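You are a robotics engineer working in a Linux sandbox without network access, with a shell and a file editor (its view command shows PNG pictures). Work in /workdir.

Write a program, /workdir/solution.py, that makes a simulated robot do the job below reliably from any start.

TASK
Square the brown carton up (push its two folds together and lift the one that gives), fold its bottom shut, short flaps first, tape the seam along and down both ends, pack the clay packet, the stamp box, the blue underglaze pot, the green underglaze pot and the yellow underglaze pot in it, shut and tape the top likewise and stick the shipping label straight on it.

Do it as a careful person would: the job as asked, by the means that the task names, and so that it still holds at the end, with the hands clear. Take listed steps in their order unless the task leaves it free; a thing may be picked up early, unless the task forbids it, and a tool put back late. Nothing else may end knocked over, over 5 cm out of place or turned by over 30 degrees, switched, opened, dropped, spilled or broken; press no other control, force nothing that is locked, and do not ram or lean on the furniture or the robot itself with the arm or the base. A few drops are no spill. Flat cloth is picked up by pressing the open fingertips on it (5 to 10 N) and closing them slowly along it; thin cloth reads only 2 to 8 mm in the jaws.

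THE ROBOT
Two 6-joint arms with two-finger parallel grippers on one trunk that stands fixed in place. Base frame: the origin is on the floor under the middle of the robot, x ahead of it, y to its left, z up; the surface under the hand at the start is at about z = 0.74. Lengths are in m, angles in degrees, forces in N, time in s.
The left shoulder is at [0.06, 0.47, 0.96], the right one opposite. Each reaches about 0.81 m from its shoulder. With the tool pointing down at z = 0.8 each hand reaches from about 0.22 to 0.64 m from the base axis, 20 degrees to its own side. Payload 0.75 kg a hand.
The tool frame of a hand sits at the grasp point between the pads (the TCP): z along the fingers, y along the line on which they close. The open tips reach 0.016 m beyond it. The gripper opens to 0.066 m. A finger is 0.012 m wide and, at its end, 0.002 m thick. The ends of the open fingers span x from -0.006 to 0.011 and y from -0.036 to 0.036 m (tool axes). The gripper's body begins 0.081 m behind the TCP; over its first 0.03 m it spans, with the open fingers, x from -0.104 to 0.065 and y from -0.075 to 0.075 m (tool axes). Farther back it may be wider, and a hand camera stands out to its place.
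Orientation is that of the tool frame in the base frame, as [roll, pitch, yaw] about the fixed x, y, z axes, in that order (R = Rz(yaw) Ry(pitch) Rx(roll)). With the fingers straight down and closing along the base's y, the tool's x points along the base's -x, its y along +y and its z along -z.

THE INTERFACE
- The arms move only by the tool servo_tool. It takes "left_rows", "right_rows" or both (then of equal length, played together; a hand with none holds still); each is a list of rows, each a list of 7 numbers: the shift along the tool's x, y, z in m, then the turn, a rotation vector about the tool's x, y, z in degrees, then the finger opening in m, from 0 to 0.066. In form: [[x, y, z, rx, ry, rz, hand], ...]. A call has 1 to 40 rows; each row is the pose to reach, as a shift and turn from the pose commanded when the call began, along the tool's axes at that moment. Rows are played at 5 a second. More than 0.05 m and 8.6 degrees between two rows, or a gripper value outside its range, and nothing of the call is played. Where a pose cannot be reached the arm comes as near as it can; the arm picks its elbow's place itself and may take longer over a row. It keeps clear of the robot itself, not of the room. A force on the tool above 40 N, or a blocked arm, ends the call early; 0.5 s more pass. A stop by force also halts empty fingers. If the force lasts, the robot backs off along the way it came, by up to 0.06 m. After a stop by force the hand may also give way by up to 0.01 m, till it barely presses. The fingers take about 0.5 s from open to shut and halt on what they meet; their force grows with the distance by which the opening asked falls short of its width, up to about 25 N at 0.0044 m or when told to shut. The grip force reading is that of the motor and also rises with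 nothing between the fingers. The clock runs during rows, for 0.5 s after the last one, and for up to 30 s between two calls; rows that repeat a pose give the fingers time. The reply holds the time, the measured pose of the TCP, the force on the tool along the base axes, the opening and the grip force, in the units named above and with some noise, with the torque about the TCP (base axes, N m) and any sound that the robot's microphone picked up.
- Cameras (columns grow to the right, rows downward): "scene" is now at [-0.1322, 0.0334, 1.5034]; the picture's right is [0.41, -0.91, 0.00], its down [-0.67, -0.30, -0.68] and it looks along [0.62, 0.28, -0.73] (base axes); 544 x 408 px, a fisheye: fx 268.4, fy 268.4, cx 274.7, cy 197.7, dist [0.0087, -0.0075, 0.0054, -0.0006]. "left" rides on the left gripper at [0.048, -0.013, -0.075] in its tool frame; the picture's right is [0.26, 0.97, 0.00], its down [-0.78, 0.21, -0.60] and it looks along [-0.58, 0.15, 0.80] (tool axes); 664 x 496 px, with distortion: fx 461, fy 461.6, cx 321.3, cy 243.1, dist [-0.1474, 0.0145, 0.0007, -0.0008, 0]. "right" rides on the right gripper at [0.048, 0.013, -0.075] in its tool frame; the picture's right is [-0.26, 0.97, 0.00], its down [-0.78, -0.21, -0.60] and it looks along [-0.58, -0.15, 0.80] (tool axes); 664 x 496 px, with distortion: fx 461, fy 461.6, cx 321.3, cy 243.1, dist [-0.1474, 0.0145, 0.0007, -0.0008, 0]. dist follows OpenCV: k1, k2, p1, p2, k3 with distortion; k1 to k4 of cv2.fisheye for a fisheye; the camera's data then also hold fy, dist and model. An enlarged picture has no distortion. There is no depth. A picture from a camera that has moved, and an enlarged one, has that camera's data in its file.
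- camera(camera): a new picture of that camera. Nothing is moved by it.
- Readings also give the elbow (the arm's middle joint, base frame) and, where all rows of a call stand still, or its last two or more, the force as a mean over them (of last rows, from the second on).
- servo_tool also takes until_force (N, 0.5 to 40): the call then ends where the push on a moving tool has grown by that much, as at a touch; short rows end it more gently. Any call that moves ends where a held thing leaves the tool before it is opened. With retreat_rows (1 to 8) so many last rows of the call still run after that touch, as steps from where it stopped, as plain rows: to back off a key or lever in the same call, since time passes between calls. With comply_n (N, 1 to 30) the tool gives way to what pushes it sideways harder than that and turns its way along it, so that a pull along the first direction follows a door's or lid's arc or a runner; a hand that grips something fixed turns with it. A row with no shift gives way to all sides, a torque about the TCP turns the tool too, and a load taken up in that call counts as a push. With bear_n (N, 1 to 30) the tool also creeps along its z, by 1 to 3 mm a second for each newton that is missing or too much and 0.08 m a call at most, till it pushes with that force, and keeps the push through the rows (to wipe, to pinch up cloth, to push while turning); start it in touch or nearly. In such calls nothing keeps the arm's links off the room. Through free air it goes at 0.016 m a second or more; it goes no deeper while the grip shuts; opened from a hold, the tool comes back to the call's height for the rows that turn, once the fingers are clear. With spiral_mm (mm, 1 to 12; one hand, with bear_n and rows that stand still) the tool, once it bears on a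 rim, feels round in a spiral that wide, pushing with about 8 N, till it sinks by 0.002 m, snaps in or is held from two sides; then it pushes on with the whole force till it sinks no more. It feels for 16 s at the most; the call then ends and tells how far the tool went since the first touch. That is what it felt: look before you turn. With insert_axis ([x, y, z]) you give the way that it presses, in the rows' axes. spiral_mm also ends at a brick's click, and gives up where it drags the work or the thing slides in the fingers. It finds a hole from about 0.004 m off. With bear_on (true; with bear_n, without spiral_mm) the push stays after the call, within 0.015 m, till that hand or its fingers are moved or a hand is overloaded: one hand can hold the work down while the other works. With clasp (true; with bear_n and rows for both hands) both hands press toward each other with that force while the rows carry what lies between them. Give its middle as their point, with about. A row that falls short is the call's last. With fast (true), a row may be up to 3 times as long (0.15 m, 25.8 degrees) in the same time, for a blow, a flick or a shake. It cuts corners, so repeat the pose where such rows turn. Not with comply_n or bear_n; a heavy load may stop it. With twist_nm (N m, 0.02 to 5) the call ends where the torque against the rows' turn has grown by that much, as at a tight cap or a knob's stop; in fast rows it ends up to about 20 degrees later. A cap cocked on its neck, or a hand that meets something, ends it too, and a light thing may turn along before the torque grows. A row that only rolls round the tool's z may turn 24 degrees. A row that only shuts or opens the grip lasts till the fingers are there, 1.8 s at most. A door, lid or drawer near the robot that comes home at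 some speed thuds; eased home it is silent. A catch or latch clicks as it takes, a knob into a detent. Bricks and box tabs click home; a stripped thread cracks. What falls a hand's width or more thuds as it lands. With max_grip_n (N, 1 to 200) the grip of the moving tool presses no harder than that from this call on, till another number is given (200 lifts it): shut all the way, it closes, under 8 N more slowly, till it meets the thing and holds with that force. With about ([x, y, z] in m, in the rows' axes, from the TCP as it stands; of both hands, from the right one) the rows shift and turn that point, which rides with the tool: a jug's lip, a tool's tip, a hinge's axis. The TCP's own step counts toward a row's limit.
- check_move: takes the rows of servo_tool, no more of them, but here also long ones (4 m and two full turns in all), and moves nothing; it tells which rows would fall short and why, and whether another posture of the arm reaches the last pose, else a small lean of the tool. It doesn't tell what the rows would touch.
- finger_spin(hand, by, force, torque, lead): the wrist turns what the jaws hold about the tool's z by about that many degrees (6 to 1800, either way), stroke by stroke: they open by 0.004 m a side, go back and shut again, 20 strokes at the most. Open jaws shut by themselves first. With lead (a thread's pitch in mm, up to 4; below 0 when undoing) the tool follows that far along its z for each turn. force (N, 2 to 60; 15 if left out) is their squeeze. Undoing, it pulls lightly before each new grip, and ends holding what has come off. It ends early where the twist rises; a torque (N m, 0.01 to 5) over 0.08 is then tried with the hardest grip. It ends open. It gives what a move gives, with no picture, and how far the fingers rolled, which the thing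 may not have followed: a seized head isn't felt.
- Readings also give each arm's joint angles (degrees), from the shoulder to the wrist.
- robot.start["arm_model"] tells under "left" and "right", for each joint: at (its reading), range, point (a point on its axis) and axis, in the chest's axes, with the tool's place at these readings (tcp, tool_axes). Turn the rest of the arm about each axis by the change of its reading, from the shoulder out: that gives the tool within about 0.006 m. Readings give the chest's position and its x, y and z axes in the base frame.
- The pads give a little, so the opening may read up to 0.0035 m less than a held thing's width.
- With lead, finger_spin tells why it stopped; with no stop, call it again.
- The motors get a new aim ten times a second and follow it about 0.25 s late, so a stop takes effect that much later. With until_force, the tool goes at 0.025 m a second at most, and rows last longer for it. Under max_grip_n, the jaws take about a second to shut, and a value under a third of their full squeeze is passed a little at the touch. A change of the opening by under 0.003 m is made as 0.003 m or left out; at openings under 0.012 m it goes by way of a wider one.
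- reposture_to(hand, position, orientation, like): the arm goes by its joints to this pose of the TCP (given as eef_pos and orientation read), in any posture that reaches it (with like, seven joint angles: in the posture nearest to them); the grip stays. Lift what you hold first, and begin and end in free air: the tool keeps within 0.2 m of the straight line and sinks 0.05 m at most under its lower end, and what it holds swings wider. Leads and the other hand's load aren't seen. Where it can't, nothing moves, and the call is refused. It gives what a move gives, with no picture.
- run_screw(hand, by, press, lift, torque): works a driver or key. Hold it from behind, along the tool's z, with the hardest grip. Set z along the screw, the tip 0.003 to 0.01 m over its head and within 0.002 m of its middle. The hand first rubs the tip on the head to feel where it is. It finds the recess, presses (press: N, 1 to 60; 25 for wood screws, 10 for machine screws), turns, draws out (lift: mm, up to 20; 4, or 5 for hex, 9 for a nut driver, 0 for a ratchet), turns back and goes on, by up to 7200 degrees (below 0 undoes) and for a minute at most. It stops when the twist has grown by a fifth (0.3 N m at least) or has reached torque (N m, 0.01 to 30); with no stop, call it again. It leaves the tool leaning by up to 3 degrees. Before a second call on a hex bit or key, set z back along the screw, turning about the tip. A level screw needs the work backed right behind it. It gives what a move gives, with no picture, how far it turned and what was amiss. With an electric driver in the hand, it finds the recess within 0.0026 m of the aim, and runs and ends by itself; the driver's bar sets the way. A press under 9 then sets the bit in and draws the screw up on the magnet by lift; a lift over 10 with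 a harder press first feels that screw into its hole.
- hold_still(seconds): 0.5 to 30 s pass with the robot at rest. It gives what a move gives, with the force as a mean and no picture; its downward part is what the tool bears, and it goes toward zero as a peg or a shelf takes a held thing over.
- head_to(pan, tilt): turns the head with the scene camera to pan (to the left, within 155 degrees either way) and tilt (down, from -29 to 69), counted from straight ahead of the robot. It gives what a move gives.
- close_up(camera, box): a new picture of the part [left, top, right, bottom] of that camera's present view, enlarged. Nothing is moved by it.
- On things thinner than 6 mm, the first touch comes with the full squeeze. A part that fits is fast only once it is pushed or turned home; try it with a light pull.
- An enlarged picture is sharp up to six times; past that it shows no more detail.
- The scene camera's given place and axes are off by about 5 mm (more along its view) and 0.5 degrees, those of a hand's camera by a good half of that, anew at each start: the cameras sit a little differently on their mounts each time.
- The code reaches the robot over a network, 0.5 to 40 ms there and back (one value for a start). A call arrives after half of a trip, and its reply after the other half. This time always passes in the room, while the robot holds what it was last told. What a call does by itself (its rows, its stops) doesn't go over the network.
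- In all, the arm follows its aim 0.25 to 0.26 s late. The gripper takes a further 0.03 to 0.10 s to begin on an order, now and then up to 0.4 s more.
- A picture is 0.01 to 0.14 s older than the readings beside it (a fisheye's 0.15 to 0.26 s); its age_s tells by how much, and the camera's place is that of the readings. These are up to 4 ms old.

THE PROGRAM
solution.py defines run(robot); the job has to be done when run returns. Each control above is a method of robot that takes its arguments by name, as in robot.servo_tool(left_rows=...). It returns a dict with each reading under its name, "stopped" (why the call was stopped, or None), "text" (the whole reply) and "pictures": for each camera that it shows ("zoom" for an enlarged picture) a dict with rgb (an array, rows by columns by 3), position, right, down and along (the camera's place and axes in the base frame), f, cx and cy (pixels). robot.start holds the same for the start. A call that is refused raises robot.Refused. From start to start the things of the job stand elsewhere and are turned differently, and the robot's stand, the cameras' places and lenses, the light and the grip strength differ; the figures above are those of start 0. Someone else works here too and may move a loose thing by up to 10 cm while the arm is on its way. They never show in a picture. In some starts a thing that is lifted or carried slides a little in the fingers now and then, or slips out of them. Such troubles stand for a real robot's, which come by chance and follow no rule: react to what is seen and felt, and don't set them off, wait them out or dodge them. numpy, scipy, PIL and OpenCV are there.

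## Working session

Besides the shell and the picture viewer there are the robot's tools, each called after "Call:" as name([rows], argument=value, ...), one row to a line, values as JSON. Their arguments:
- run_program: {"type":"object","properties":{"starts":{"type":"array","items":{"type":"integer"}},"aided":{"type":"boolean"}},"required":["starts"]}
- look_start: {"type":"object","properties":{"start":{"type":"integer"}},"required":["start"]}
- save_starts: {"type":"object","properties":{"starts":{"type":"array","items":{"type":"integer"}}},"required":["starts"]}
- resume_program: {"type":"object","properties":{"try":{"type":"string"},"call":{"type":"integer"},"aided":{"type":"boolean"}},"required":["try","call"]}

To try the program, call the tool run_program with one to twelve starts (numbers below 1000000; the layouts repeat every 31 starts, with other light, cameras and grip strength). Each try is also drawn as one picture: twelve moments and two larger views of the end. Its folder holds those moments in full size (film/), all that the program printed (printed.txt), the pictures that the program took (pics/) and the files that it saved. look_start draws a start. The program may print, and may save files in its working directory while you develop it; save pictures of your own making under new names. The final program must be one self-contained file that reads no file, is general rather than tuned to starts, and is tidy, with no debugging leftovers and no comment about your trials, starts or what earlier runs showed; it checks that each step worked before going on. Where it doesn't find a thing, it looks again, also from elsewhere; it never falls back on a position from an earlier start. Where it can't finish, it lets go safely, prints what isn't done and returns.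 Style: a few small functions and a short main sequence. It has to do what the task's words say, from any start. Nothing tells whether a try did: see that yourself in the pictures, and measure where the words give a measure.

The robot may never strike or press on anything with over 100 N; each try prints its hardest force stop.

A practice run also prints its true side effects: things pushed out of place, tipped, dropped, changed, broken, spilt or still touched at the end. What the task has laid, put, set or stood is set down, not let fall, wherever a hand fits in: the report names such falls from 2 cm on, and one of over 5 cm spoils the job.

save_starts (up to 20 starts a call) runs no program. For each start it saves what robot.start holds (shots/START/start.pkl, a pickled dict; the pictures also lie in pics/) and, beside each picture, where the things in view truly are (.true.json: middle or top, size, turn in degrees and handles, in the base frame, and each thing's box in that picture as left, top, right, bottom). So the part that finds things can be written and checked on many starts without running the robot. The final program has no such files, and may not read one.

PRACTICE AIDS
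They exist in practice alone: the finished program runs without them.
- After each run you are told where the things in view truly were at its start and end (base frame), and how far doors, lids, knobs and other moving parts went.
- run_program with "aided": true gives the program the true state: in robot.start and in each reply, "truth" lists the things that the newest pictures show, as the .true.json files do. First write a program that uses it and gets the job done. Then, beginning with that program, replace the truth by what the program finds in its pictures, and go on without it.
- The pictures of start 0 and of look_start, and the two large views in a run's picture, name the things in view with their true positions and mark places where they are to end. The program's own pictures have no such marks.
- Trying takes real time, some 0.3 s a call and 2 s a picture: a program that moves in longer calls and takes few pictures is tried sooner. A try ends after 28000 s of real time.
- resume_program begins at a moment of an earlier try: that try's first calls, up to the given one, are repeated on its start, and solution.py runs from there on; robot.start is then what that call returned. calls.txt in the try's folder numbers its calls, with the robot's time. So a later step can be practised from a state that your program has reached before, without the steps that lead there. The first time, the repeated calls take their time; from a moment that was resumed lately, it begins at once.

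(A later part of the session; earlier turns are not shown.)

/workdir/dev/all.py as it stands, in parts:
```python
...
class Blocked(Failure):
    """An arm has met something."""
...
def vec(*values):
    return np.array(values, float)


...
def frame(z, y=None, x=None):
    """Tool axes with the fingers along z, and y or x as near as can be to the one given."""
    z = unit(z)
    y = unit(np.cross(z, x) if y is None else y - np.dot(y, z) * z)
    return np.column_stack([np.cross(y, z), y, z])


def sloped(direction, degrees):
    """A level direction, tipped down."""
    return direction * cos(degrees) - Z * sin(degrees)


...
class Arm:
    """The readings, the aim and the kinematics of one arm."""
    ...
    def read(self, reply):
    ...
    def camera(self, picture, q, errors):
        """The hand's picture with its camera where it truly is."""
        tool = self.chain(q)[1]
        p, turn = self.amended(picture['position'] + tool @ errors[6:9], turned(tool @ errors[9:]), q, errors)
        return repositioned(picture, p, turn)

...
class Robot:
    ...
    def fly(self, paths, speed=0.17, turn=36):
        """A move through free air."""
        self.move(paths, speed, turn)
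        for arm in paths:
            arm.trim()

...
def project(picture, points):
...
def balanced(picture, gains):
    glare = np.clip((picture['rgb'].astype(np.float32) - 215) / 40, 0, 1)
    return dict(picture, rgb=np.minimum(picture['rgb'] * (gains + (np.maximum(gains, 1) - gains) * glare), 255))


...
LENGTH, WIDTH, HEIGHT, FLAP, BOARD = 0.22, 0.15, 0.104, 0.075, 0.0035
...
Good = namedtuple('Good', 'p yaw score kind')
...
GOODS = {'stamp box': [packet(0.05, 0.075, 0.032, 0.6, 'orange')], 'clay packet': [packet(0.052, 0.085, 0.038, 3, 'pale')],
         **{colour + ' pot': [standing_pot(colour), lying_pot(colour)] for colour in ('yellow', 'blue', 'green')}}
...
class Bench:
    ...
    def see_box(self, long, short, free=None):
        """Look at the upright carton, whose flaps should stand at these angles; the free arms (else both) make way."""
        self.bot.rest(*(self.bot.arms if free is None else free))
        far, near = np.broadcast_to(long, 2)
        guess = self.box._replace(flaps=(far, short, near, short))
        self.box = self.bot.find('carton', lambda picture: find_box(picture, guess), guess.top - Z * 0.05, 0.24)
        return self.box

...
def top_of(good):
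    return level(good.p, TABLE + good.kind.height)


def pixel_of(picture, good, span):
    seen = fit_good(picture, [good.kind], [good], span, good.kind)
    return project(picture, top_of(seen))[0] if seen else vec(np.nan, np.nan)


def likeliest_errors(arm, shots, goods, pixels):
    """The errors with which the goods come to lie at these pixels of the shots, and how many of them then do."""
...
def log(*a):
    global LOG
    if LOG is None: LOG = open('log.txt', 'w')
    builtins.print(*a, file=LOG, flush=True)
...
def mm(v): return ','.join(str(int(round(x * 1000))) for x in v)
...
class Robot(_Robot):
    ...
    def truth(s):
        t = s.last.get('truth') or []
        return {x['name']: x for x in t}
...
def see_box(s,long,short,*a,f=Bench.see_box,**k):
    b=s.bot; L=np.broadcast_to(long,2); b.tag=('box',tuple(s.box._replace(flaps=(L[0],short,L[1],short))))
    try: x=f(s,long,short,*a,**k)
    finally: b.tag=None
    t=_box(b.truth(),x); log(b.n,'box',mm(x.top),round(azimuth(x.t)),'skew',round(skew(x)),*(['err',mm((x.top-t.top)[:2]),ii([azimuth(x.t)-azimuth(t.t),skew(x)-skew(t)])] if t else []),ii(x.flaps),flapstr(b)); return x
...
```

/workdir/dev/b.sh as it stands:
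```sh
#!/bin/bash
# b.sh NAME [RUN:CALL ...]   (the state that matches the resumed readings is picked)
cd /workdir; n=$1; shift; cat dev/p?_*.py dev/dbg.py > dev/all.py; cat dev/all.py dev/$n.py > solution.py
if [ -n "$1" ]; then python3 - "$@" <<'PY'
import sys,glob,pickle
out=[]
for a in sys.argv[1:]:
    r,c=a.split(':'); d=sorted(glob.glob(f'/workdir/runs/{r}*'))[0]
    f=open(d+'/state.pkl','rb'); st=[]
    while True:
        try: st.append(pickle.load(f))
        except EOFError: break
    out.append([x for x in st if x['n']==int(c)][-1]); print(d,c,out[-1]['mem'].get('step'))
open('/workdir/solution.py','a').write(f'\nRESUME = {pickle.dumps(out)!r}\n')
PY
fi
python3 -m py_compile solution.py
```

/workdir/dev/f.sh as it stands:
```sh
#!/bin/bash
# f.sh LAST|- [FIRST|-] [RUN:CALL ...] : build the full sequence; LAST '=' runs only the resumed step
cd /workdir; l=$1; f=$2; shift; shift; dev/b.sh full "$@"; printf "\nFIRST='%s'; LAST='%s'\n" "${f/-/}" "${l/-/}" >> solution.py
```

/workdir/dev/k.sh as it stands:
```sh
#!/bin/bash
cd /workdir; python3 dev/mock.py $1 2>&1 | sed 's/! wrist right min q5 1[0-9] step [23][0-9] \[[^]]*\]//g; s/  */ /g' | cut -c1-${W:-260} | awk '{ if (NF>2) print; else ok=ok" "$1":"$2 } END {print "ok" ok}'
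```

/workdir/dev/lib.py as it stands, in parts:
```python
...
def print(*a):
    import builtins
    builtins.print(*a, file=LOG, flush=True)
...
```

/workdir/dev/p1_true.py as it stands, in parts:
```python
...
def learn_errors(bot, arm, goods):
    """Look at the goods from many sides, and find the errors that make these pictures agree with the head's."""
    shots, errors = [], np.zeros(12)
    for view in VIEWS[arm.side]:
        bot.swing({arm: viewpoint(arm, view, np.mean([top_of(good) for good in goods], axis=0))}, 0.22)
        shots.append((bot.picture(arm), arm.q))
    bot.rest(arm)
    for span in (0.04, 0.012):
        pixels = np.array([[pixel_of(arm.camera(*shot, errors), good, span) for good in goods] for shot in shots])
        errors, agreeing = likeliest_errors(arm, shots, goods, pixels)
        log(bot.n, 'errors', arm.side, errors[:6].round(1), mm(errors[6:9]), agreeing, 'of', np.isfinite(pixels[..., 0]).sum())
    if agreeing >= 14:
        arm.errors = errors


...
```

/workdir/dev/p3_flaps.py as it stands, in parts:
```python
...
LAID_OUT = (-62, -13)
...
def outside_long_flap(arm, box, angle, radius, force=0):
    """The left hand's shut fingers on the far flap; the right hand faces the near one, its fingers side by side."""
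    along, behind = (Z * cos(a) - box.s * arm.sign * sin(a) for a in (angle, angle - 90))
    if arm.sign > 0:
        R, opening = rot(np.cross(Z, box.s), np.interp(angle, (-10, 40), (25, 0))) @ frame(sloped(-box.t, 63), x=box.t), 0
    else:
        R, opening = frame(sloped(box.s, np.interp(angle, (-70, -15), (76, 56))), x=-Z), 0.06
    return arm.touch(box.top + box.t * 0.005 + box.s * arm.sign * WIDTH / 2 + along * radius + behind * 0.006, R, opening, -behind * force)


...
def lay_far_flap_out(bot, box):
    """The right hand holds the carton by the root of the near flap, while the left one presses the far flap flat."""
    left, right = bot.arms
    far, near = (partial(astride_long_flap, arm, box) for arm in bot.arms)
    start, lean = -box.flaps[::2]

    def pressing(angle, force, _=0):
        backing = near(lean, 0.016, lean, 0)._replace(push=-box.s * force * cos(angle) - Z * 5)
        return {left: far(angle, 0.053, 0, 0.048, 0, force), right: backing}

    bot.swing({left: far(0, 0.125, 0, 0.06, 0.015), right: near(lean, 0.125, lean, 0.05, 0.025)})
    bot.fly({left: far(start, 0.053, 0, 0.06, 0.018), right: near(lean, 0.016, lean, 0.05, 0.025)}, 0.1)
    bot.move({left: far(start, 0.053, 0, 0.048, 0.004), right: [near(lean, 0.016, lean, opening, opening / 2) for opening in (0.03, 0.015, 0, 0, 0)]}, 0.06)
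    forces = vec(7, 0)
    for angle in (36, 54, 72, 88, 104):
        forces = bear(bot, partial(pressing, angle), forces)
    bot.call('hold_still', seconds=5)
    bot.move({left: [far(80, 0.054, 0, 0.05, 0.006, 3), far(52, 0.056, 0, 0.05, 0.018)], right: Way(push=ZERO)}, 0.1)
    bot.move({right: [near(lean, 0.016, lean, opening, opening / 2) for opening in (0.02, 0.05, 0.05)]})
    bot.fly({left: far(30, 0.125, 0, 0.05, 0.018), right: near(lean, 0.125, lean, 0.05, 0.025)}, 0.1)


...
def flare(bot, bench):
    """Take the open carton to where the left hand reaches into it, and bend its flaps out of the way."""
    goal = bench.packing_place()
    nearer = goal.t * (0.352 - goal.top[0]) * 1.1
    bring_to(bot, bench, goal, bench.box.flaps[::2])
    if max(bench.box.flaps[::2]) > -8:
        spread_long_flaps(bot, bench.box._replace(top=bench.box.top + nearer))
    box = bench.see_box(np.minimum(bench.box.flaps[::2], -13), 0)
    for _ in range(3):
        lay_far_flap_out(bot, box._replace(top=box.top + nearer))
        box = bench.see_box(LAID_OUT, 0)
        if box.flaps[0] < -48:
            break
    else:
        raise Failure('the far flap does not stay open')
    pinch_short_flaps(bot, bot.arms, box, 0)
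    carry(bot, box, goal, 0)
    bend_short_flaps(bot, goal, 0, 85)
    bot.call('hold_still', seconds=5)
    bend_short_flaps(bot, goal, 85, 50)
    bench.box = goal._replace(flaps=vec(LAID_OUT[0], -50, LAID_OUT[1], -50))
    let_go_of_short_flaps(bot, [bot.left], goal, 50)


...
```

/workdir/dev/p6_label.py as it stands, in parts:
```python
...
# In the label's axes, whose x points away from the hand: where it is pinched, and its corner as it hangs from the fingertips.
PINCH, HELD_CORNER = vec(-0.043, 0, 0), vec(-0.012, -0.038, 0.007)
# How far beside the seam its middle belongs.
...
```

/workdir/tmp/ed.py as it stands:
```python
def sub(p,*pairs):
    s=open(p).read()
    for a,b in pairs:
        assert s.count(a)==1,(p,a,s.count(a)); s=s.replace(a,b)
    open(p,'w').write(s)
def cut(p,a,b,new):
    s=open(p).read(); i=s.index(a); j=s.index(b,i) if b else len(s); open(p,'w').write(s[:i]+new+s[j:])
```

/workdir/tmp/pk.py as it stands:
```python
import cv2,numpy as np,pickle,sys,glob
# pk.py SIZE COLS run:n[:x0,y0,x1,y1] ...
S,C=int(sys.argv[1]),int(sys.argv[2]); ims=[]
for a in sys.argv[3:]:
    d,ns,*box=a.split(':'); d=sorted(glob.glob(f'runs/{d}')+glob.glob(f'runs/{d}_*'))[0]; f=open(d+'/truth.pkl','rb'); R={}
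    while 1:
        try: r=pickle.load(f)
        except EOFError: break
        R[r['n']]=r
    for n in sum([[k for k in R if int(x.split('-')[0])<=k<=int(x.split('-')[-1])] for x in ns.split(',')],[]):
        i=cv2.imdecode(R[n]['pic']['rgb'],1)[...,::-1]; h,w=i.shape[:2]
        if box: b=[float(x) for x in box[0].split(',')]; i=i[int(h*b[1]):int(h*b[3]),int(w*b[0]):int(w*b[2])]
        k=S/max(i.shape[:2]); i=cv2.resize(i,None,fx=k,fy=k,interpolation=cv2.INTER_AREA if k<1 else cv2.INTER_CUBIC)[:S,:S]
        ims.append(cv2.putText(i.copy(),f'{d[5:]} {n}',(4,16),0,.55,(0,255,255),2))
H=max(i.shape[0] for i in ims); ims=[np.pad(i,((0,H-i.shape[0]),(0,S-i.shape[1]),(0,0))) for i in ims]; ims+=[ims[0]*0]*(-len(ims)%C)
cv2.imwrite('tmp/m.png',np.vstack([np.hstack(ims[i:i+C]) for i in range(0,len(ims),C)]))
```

View /workdir/tmp/m.png

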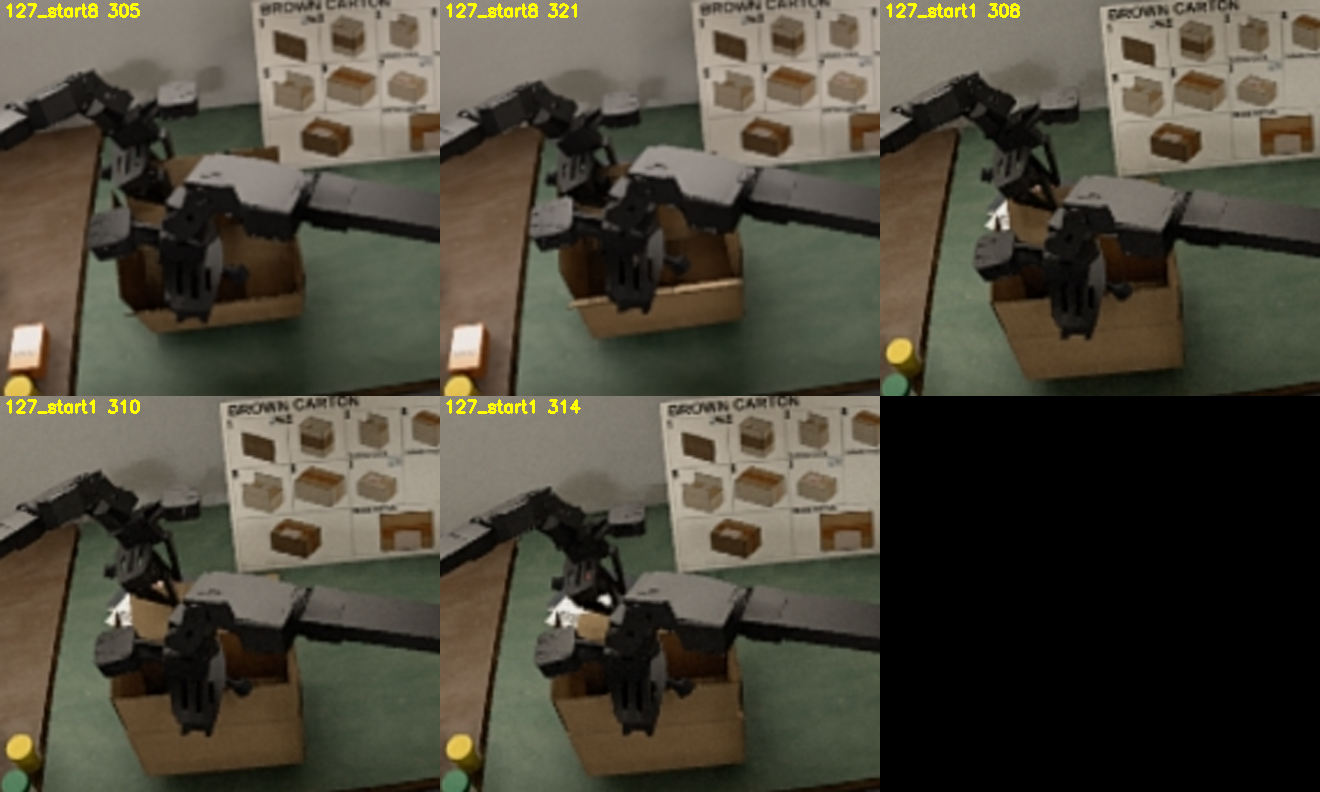

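```bash
cd /workdir && cat > tmp/tc.py <<'EOF'
import sys,pickle,glob,time; sys.path.insert(0,'dev')
from all import *
def recs(f):
    f=open(f,'rb')
    while 1:
        try: yield pickle.load(f)
        except EOFError: return
def load(d,side):
    a=Arm.__new__(Arm); a.side=side; a.sign=1 if side=='left' else -1; a.shoulder=vec(.06,.47*a.sign,.96); a.errors=np.zeros(12); shots=[]
    for r in recs(d+'/truth.pkl'):
        if r['cam']==side:
            shots.append((balanced(dict(r['pic'],rgb=cv2.imdecode(r['pic']['rgb'],1)),r['correction'][2]),r['arms'][a.sign<0][3])); n=r['n']
            if len(shots)==7: break
    st=[s for s in recs(d+'/state.pkl') if s['n']==n][0]
    return a,shots,[Good(*v[:3],GOODS[k][v[3]]) for k,v in st['bench']['goods'].items()]
def one(k):
    a,shots,goods=load(*k); errors=np.zeros(12); out=[k[0][5:],k[1][0]]; t=time.time()
    for span in eval(sys.argv[2]):
        pixels = np.array([[pixel_of(a.camera(*shot, errors), good, span) for good in goods] for shot in shots])
        errors, agreeing = likeliest_errors(a, shots, goods, pixels); out.append(f'{agreeing}/{np.isfinite(pixels[...,0]).sum()}')
    print(*out,errors[:6].round(1),mm(errors[6:9]),round(time.time()-t),flush=True)
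    if len(sys.argv)>3: print(np.array([project(a.camera(*s,errors),[top_of(g) for g in goods]) for s in shots]).__sub__(pixels).round().reshape(7,-1))
if __name__=='__main__':
    from multiprocessing import Pool
    cv2.setNumThreads(1)
    with Pool(2) as p: p.map(one,[(d,s) for d in sorted(glob.glob(f'runs/{sys.argv[1]}*')) for s in('left','right')],1)
EOF
OMP_NUM_THREADS=1 python3 tmp/tc.py 127_start6 '(.04,.012)' v; OMP_NUM_THREADS=1 python3 tmp/tc.py 127 '(.07,.02,.008)'
```

```text
127_start6 l 22/25 35/35 [-1.5 -0.5  0.4  4.4  0.1 -0.7] -6,-1,6 6
127_start6 r 11/17 20/32 [ 1.8 -0.9  1.4 -5.1 -1.2  1.9] -2,6,4 7
[[  1.  -0.   0.  -1.   0.   1.  -1.   2.  -0.  -0.]
 [ 11. -10.  nan  nan   2.  -4.   1.  -2.  nan  nan]
 [ -6.   6.   7.  10.  -5.   9.   1.  -1.  -5.   6.]
 [-11.  -2. -11.  21.  -1.   3.   1.   4.  nan  nan]
 [  4.  -0.   1.  -1.   4.   1.  -1.   2.   1.  -1.]
 [ -2.   2.  -0.   0.  -2.   1.  -1.  -1.  -0.   1.]
 [ -2.   1.   0.   1.  -2.   0.   0.  -2.  -0.   0.]]
[[ 0. -0. -1. -0.  0. -0.  1.  0. -0. -0.]
 [ 0. -1. -1.  1.  1. -0.  1.  0.  1.  0.]
 [ 0.  1.  1. -2. -2.  1. -3. -0. -1. -1.]
 [-1.  1.  1.  3. -1.  0. -0. -0. -1.  1.]
 [-1. -2. -1.  1.  1. -2.  3. -0.  1. -1.]
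 [ 0.  0.  0. -1.  0.  0. -0.  0. -0.  0.]
 [ 0.  1. -0. -0.  0.  0. -0. -0.  0.  1.]]
127_start1 l 25/29 29/29 29/29 [-0.8 -0.3  0.1  2.   0.6  1. ] -1,0,-1 8
127_start1 r 19/25 30/30 30/30 [-1.1 -0.4  0.3  3.4  0.1 -2.2] -1,-1,2 9
127_start11 l 28/33 33/33 33/33 [ 0.9 -0.4  0.6 -1.1 -1.4  0.2] -5,1,8 9
127_start11 r 28/33 33/35 33/35 [-0.5 -0.4  0.7  2.5 -1.5 -2.7] -2,-2,3 9
127_start13 r 15/29 35/35 35/35 [ 1.2  0.4 -0.6 -4.7  1.5  2.2] 0,0,-2 10
127_start13 l 22/33 35/35 35/35 [-1.6 -0.2 -0.3  3.5  1.8  4. ] -4,2,1 13
127_start16 l 26/32 31/32 31/32 [-0.8 -0.2 -0.1  2.5 -0.3 -2.4] 3,-1,0 9
127_start16 r 23/32 34/34 34/34 [ 1.2 -0.  -0.1 -2.8 -1.9 -1.7] -2,-2,4 10
127_start6 l 29/34 35/35 35/35 [-1.5 -0.5  0.5  4.4  0.  -0.6] -6,-1,5 10
127_start6 r 13/24 28/33 35/35 [ 2.   0.6  0.  -6.  -0.8  1.5] 2,7,2 10
127_start8 l 35/35 35/35 35/35 [ 0.2  0.2 -0.5 -0.2  0.  -1.4] 1,1,6 9
127_start8 r 34/35 35/35 35/35 [-0.9 -0.   0.2  2.2  0.2 -0.4] -2,-1,2 9
```

```bash
cd /workdir && cat > tmp/e.py <<'EOF'
exec(open('tmp/ed.py').read())
sub('dev/p1_true.py',("for span in (0.04, 0.012):","for span in (0.07, 0.03, 0.015, 0.008):"),("agreeing >= 14","agreeing >= 21"),
("        log(bot.n, 'errors'","    log(bot.n, 'errors'"))
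sub('dev/p3_flaps.py',
("np.interp(angle, (-70, -15), (76, 56))","np.interp(angle, (-70, -15, 40, 92), (76, 56, 56, 48))"),
("box.top + box.t * 0.005 + box.s * arm.sign * WIDTH / 2 + along","box.top + box.t * (0.005 + 0.007 * arm.sign) + box.s * arm.sign * WIDTH / 2 + along"),
("    start, lean = -box.flaps[::2]\n","    start, lean = -box.flaps[0], 8\n"),
("right: near(lean, 0.125, lean, 0.05, 0.025)})\n    bot.fly({left: far(start, 0.053, 0, 0.06, 0.018), right: near(lean, 0.016, lean, 0.05, 0.025)}, 0.1)",
 "right: near(lean, 0.125, lean, 0.06, 0.03)})\n    bot.fly({left: far(start, 0.053, 0, 0.06, 0.018), right: near(lean, 0.016, lean, 0.06, 0.03)}, 0.1)"),
("for opening in (0.03, 0.015, 0, 0, 0)]}, 0.06)\n","for opening in (0.04, 0.025, 0.012, 0, 0, 0)]}, 0.06)\n    if right.width > 0.009:\n        raise Blocked('the near flap is not between the fingertips')\n"),
("""    box = bench.see_box(np.minimum(bench.box.flaps[::2], -13), 0)
    for _ in range(3):
        lay_far_flap_out(bot, box._replace(top=box.top + nearer))
        box = bench.see_box(LAID_OUT, 0)
        if box.flaps[0] < -48:
            break
""","""    for _ in range(3):
        box = bench.see_box(-13, 0)
        lay_far_flap_out(bot, box._replace(top=box.top + nearer))
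        box = bench.see_box(LAID_OUT, 0)
        if -73 < box.flaps[0] < -48:  # an upright flap looks like one that is bent out farther still
            break
"""))
EOF
python3 tmp/e.py && dev/f.sh - - && dev/k.sh 0,7,16; awk '/## label/,0' runs/127_start11/log.txt | cut -c1-170; grep -h "^   label" runs/127_*/log.txt | paste - -;  python3 tmp/pk.py 330 4 127_start11:516-546
```

```text
7 892s ! jump 327 right 5 49,12,123,-10,5,11 49,14,124,-70,1,71 ! wrist right min q5 1 step 60 [('persist', 2120), ('seal', 1774), ('shut_long_flaps', 1500), ('fold_long_flaps', 1423), ('gets_through', 256)] ! jump 337 right 4 49,14,124,-70,1,71 49,11,123,-11,
16 906s ! jump 331 right 5 49,12,123,-10,5,11 49,14,124,-70,1,71 ! wrist right min q5 1 step 60 [('persist', 2120), ('seal', 1774), ('shut_long_flaps', 1500), ('fold_long_flaps', 1423), ('gets_through', 256)] ! jump 341 right 4 49,14,124,-70,1,71 49,11,123,-11
ok 0:918s
## label 515
   score 0.113 94,92,88,93
516 box 394,-97,851 136 skew 1 err 0,1 0,-2 94,92,88,93 bt=90 rt=95
   L ('543,188,824', -81.0, 0, [0.815, 0.834], 'tool', '29,18,28') tip 499,182,828 e 5,-1,11 w 3
   L ('498,187,931', -82.0, 43, [0.893, 0.969], 'tool', '30,-9,32') tip 465,183,962 e 0,2,-3 w 3
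   L ('432,-89,918', -130.0, 44, [0.879, 0.956], 'tool', '31,-10,32') tip 407,-68,950 e 1,2,-5 w 3
   label ('-4,-3,-221', np.float64(2.4), np.float64(0.84))
   L ('431,-89,920', -131.0, 44, [0.881, 0.958], 'tool', '31,-10,31') tip 407,-68,951 e -1,-1,-3 w 3
   label ('-2,-2,-221', np.float64(2.9), np.float64(0.84))
   L ('422,-71,865', -130.0, 2, [0.854, 0.876], 'tool', '28,18,29') tip 389,-42,870 e 5,-1,7 w 3
   L ('419,-68,855', -130.0, 0, [0.854, 0.855], 'tool', '103,-50,112') tip 341,4,976 e 4,1,1 w 143
   score 0.153 93,84,88,92
545 box 393,-95,851 137 skew 1 err 0,0 0,-1 93,84,88,92 bt=90 rt=95
   L ('419,-68,855', -130.0, 0, [0.854, 0.855], 'tool', '-121,-533,221') tip 297,468,1067 e -3,-1,3 w 660
   stuck 1,38 3.9 0.76
   label ('-7,2,-221', np.float64(-1.0), np.float64(0.85))	   label ('-3,3,-221', np.float64(-1.5), np.float64(0.85))
   label ('-4,-3,-221', np.float64(2.4), np.float64(0.84))	   label ('-2,-2,-221', np.float64(2.9), np.float64(0.84))
   label ('-6,3,-221', np.float64(1.0), np.float64(0.85))	   label ('-2,5,-221', np.float64(0.0), np.float64(0.85))
   label ('-2,0,-221', np.float64(1.5), np.float64(0.84))	   label ('0,-1,-221', np.float64(1.5), np.float64(0.84))
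   label ('-8,-2,-221', np.float64(-1.0), np.float64(0.84))	   label ('-5,0,-221', np.float64(1.9), np.float64(0.84))
```

View /workdir/tmp/m.png

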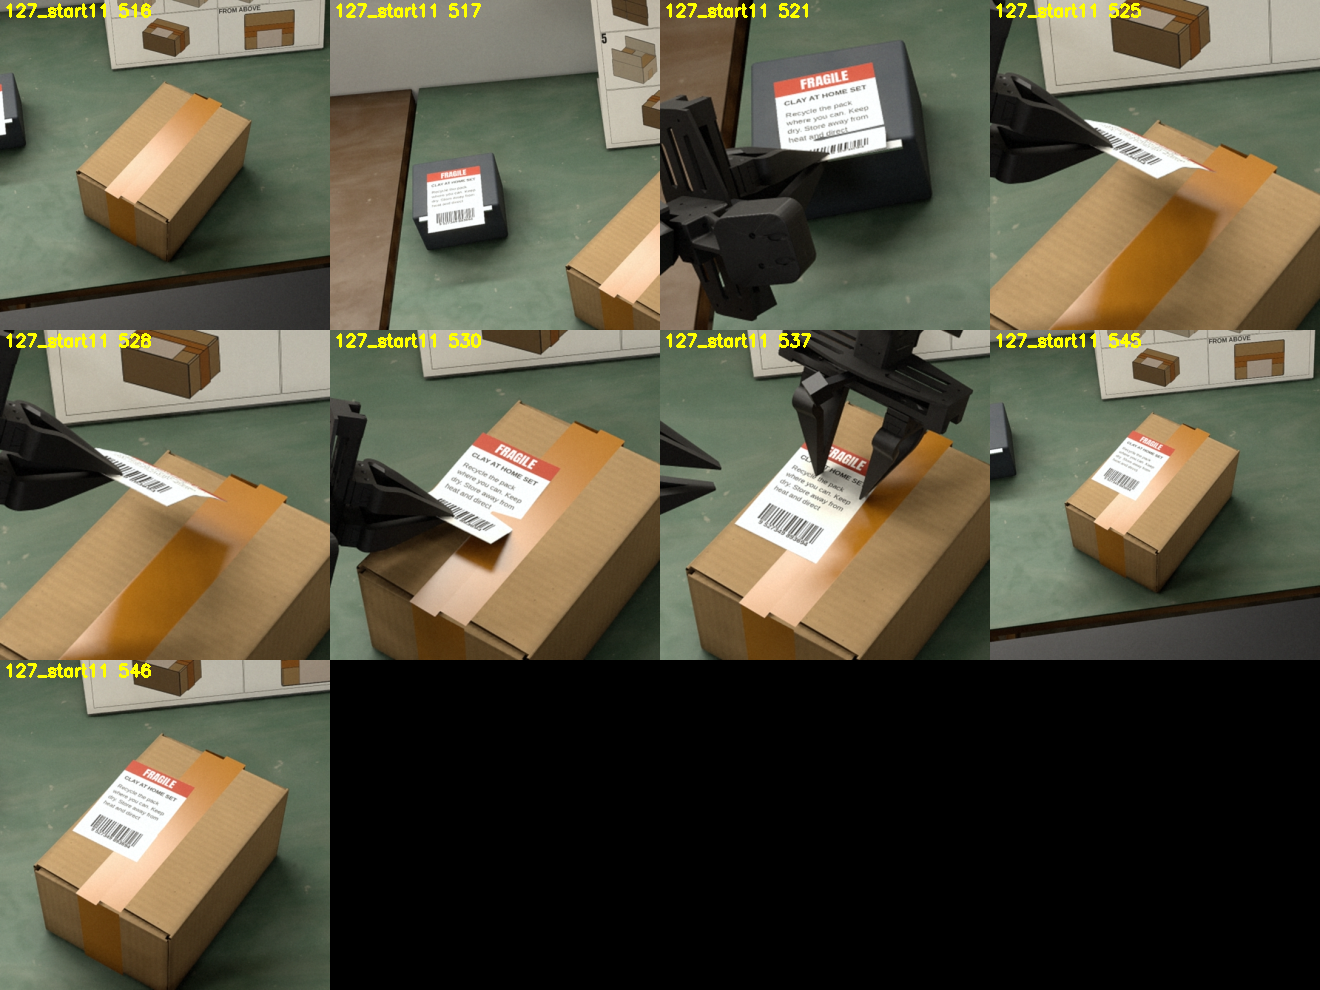

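```bash
cd /workdir && for d in runs/127_*; do grep "^   L " $d/log.txt | sed -n '1p;5p' | cut -c1-130; done; cat > tmp/e.py <<'EOF'
exec(open('tmp/ed.py').read())
sub('dev/p3_flaps.py',
("np.interp(angle, (-70, -15, 40, 92), (76, 56, 56, 48))","np.interp(angle, (-70, -15), (76, 56))"),
("frame(sloped(-box.t, 63), x=box.t), 0","frame(sloped(-box.t, np.interp(angle, (-10, 30), (63, 56))), x=box.t), 0"))
EOF
python3 tmp/e.py && dev/f.sh - - && dev/k.sh 0,7,16,13
```

```text
   L ('563,170,825', -121.0, 0, [0.815, 0.834], 'tool', '24,19,27') tip 529,191,827 e 3,-2,9 w 4
   L ('403,-80,865', -131.0, 2, [0.854, 0.875], 'tool', '24,18,26') tip 373,-54,867 e 3,-2,4 w 4
   L ('543,188,824', -81.0, 0, [0.815, 0.834], 'tool', '29,18,28') tip 499,182,828 e 5,-1,11 w 3
   L ('422,-71,865', -130.0, 2, [0.854, 0.876], 'tool', '28,18,29') tip 389,-42,870 e 5,-1,7 w 3
   L ('684,184,824', -103.0, 0, [0.815, 0.834], 'tool', '29,17,30') tip 640,194,830 e 2,-3,12 w 0
   L ('412,-77,865', -132.0, 1, [0.854, 0.876], 'tool', '28,18,25') tip 379,-52,869 e 3,-2,6 w 0
   L ('587,42,821', -87.0, 0, [0.815, 0.827], 'tool', '27,18,22') tip 548,37,823 e 2,-4,5 w 41
   L ('418,-93,924', -129.0, 44, [0.886, 0.962], 'tool', '28,-10,28') tip 395,-75,953 e 0,0,-1 w 2
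   L ('590,101,825', -85.0, 0, [0.815, 0.834], 'tool', '29,19,27') tip 547,95,829 e 4,-2,11 w 3
   L ('418,-76,864', -129.0, 3, [0.854, 0.874], 'tool', '27,16,27') tip 385,-51,869 e 5,-3,6 w 3
ok 0:918s 7:892s 16:907s 13:908s
```

```bash
cd /workdir && cat > tmp/st.py <<'EOF'
import pickle,numpy as np,sys,glob
# st.py RUN_start a b [l|r] : errors after each call
d=sorted(glob.glob(f'/workdir/runs/{sys.argv[1]}')+glob.glob(f'/workdir/runs/{sys.argv[1]}_*'))[0]; a,b=int(sys.argv[2]),int(sys.argv[3]); f=open(d+'/state.pkl','rb'); J=lambda v,k=1:','.join(str(int(round(x*k))) for x in v); last=None
while 1:
    try: s=pickle.load(f)
    except EOFError: break
    if a<=s['n']<=b:
        t=[f"{k[0].upper()} p{J(s[k]['p'],1000)} e{J(s[k]['p']-s[k]['goal'][0],1000)} w{s[k]['width']*1000:.0f} f{J(s[k]['force'])} q{J(s[k]['q'])} dq{J(s[k]['q']+s[k]['errors'][:6]-s[k]['goal_q'],10)}" for k in('left','right') if len(sys.argv)<5 or k[0]==sys.argv[4]]
        if t!=last: print(s['n'],*t)
        last=t
EOF
python3 tmp/st.py 127_start11 517 531 l;  python3 tmp/st.py 127_start13 508 515 l
```

```text
517 L p299,469,1080 e-1,-1,0 w66 f3,0,2 q-2,-23,109,3,94,-1 dq-281,-286,-241,306,1217,467
518 L p452,218,948 e0,1,-3 w30 f0,-1,2 q26,6,133,-29,-27,-48 dq-3,-235,-8,-126,232,152
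519 L p450,215,831 e-1,-2,2 w30 f-2,1,3 q27,29,134,-16,-49,-63 dq-8,-44,89,1,-42,-11
520 L p488,192,834 e5,-1,11 w0 f-9,6,11 q27,33,124,-16,-46,-62 dq-1,-5,-3,3,-14,-2
521 L p488,192,834 e5,-1,11 w0 f-9,6,11 q27,33,124,-16,-46,-62 dq-32,282,-43,85,-252,-130
522 L p454,193,968 e0,2,-3 w0 f0,0,-4 q30,5,129,-24,-22,-50 dq-134,-295,469,692,178,-553
523 L p407,-53,956 e1,2,-5 w0 f-4,4,1 q44,35,83,-92,-40,5 dq-1,2,7,6,3,-11
524 L p407,-54,956 e1,2,-5 w0 f-5,4,1 q44,35,82,-93,-40,5 dq-1,3,3,0,3,-8
525 L p407,-54,956 e1,2,-5 w0 f-5,4,1 q44,35,82,-93,-40,5 dq2,3,3,1,6,-8
526 L p406,-54,957 e-2,-1,-3 w0 f-4,4,0 q43,35,82,-93,-40,6 dq1,3,0,-3,-1,1
527 L p407,-54,958 e-1,-1,-3 w0 f-4,3,0 q43,35,82,-93,-40,6 dq1,3,-1,-3,-2,1
528 L p407,-54,958 e-1,-1,-3 w0 f-4,3,0 q43,35,82,-93,-40,6 dq3,-44,-128,-192,16,257
529 L p389,-28,876 e5,-1,7 w0 f3,-2,1 q43,39,94,-73,-42,-20 dq-2,-4,-4,7,3,-4
531 L p388,-27,875 e5,0,6 w0 f3,-1,2 q43,39,95,-73,-42,-20 dq-3,-4,-2,8,1,-5
508 L p299,471,1084 e-1,1,4 w66 f3,-1,2 q0,-23,109,-2,92,-6 dq-95,-547,185,939,1409,-5
509 L p609,245,944 e0,2,-7 w30 f-6,2,1 q10,32,91,-96,-49,-5 dq-2,-144,-1,-137,17,204
510 L p608,243,828 e0,0,-1 w30 f-4,1,2 q10,47,91,-83,-50,-25 dq-36,-45,85,3,-32,-46
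511 L p633,207,835 e2,-3,12 w0 f-12,5,12 q13,50,82,-83,-48,-21 dq1,-8,-3,5,-5,-4
512 L p633,207,835 e2,-3,12 w0 f-12,5,12 q13,50,82,-83,-48,-21 dq3,209,-82,145,-12,-199
513 L p601,216,966 e-1,-1,-5 w0 f6,-2,-2 q13,30,90,-96,-46,-2 dq-329,-43,64,2,-40,-32
514 L p406,-52,956 e-1,0,-5 w0 f-4,5,1 q46,34,84,-97,-42,1 dq1,1,3,-3,5,-2
515 L p407,-52,956 e-1,0,-4 w0 f-4,6,0 q46,34,84,-97,-42,1 dq1,2,2,-3,5,-2
```

```bash
cd /workdir && sed -i 's/PINCH, HELD_CORNER = vec(-0.043, 0, 0), vec(-0.012, -0.038, 0.007)/PINCH, HELD_CORNER = vec(-0.046, 0, 0), vec(-0.01, -0.038, 0.006)/' dev/p6_label.py && dev/f.sh - -
```

```text
(no output)
```

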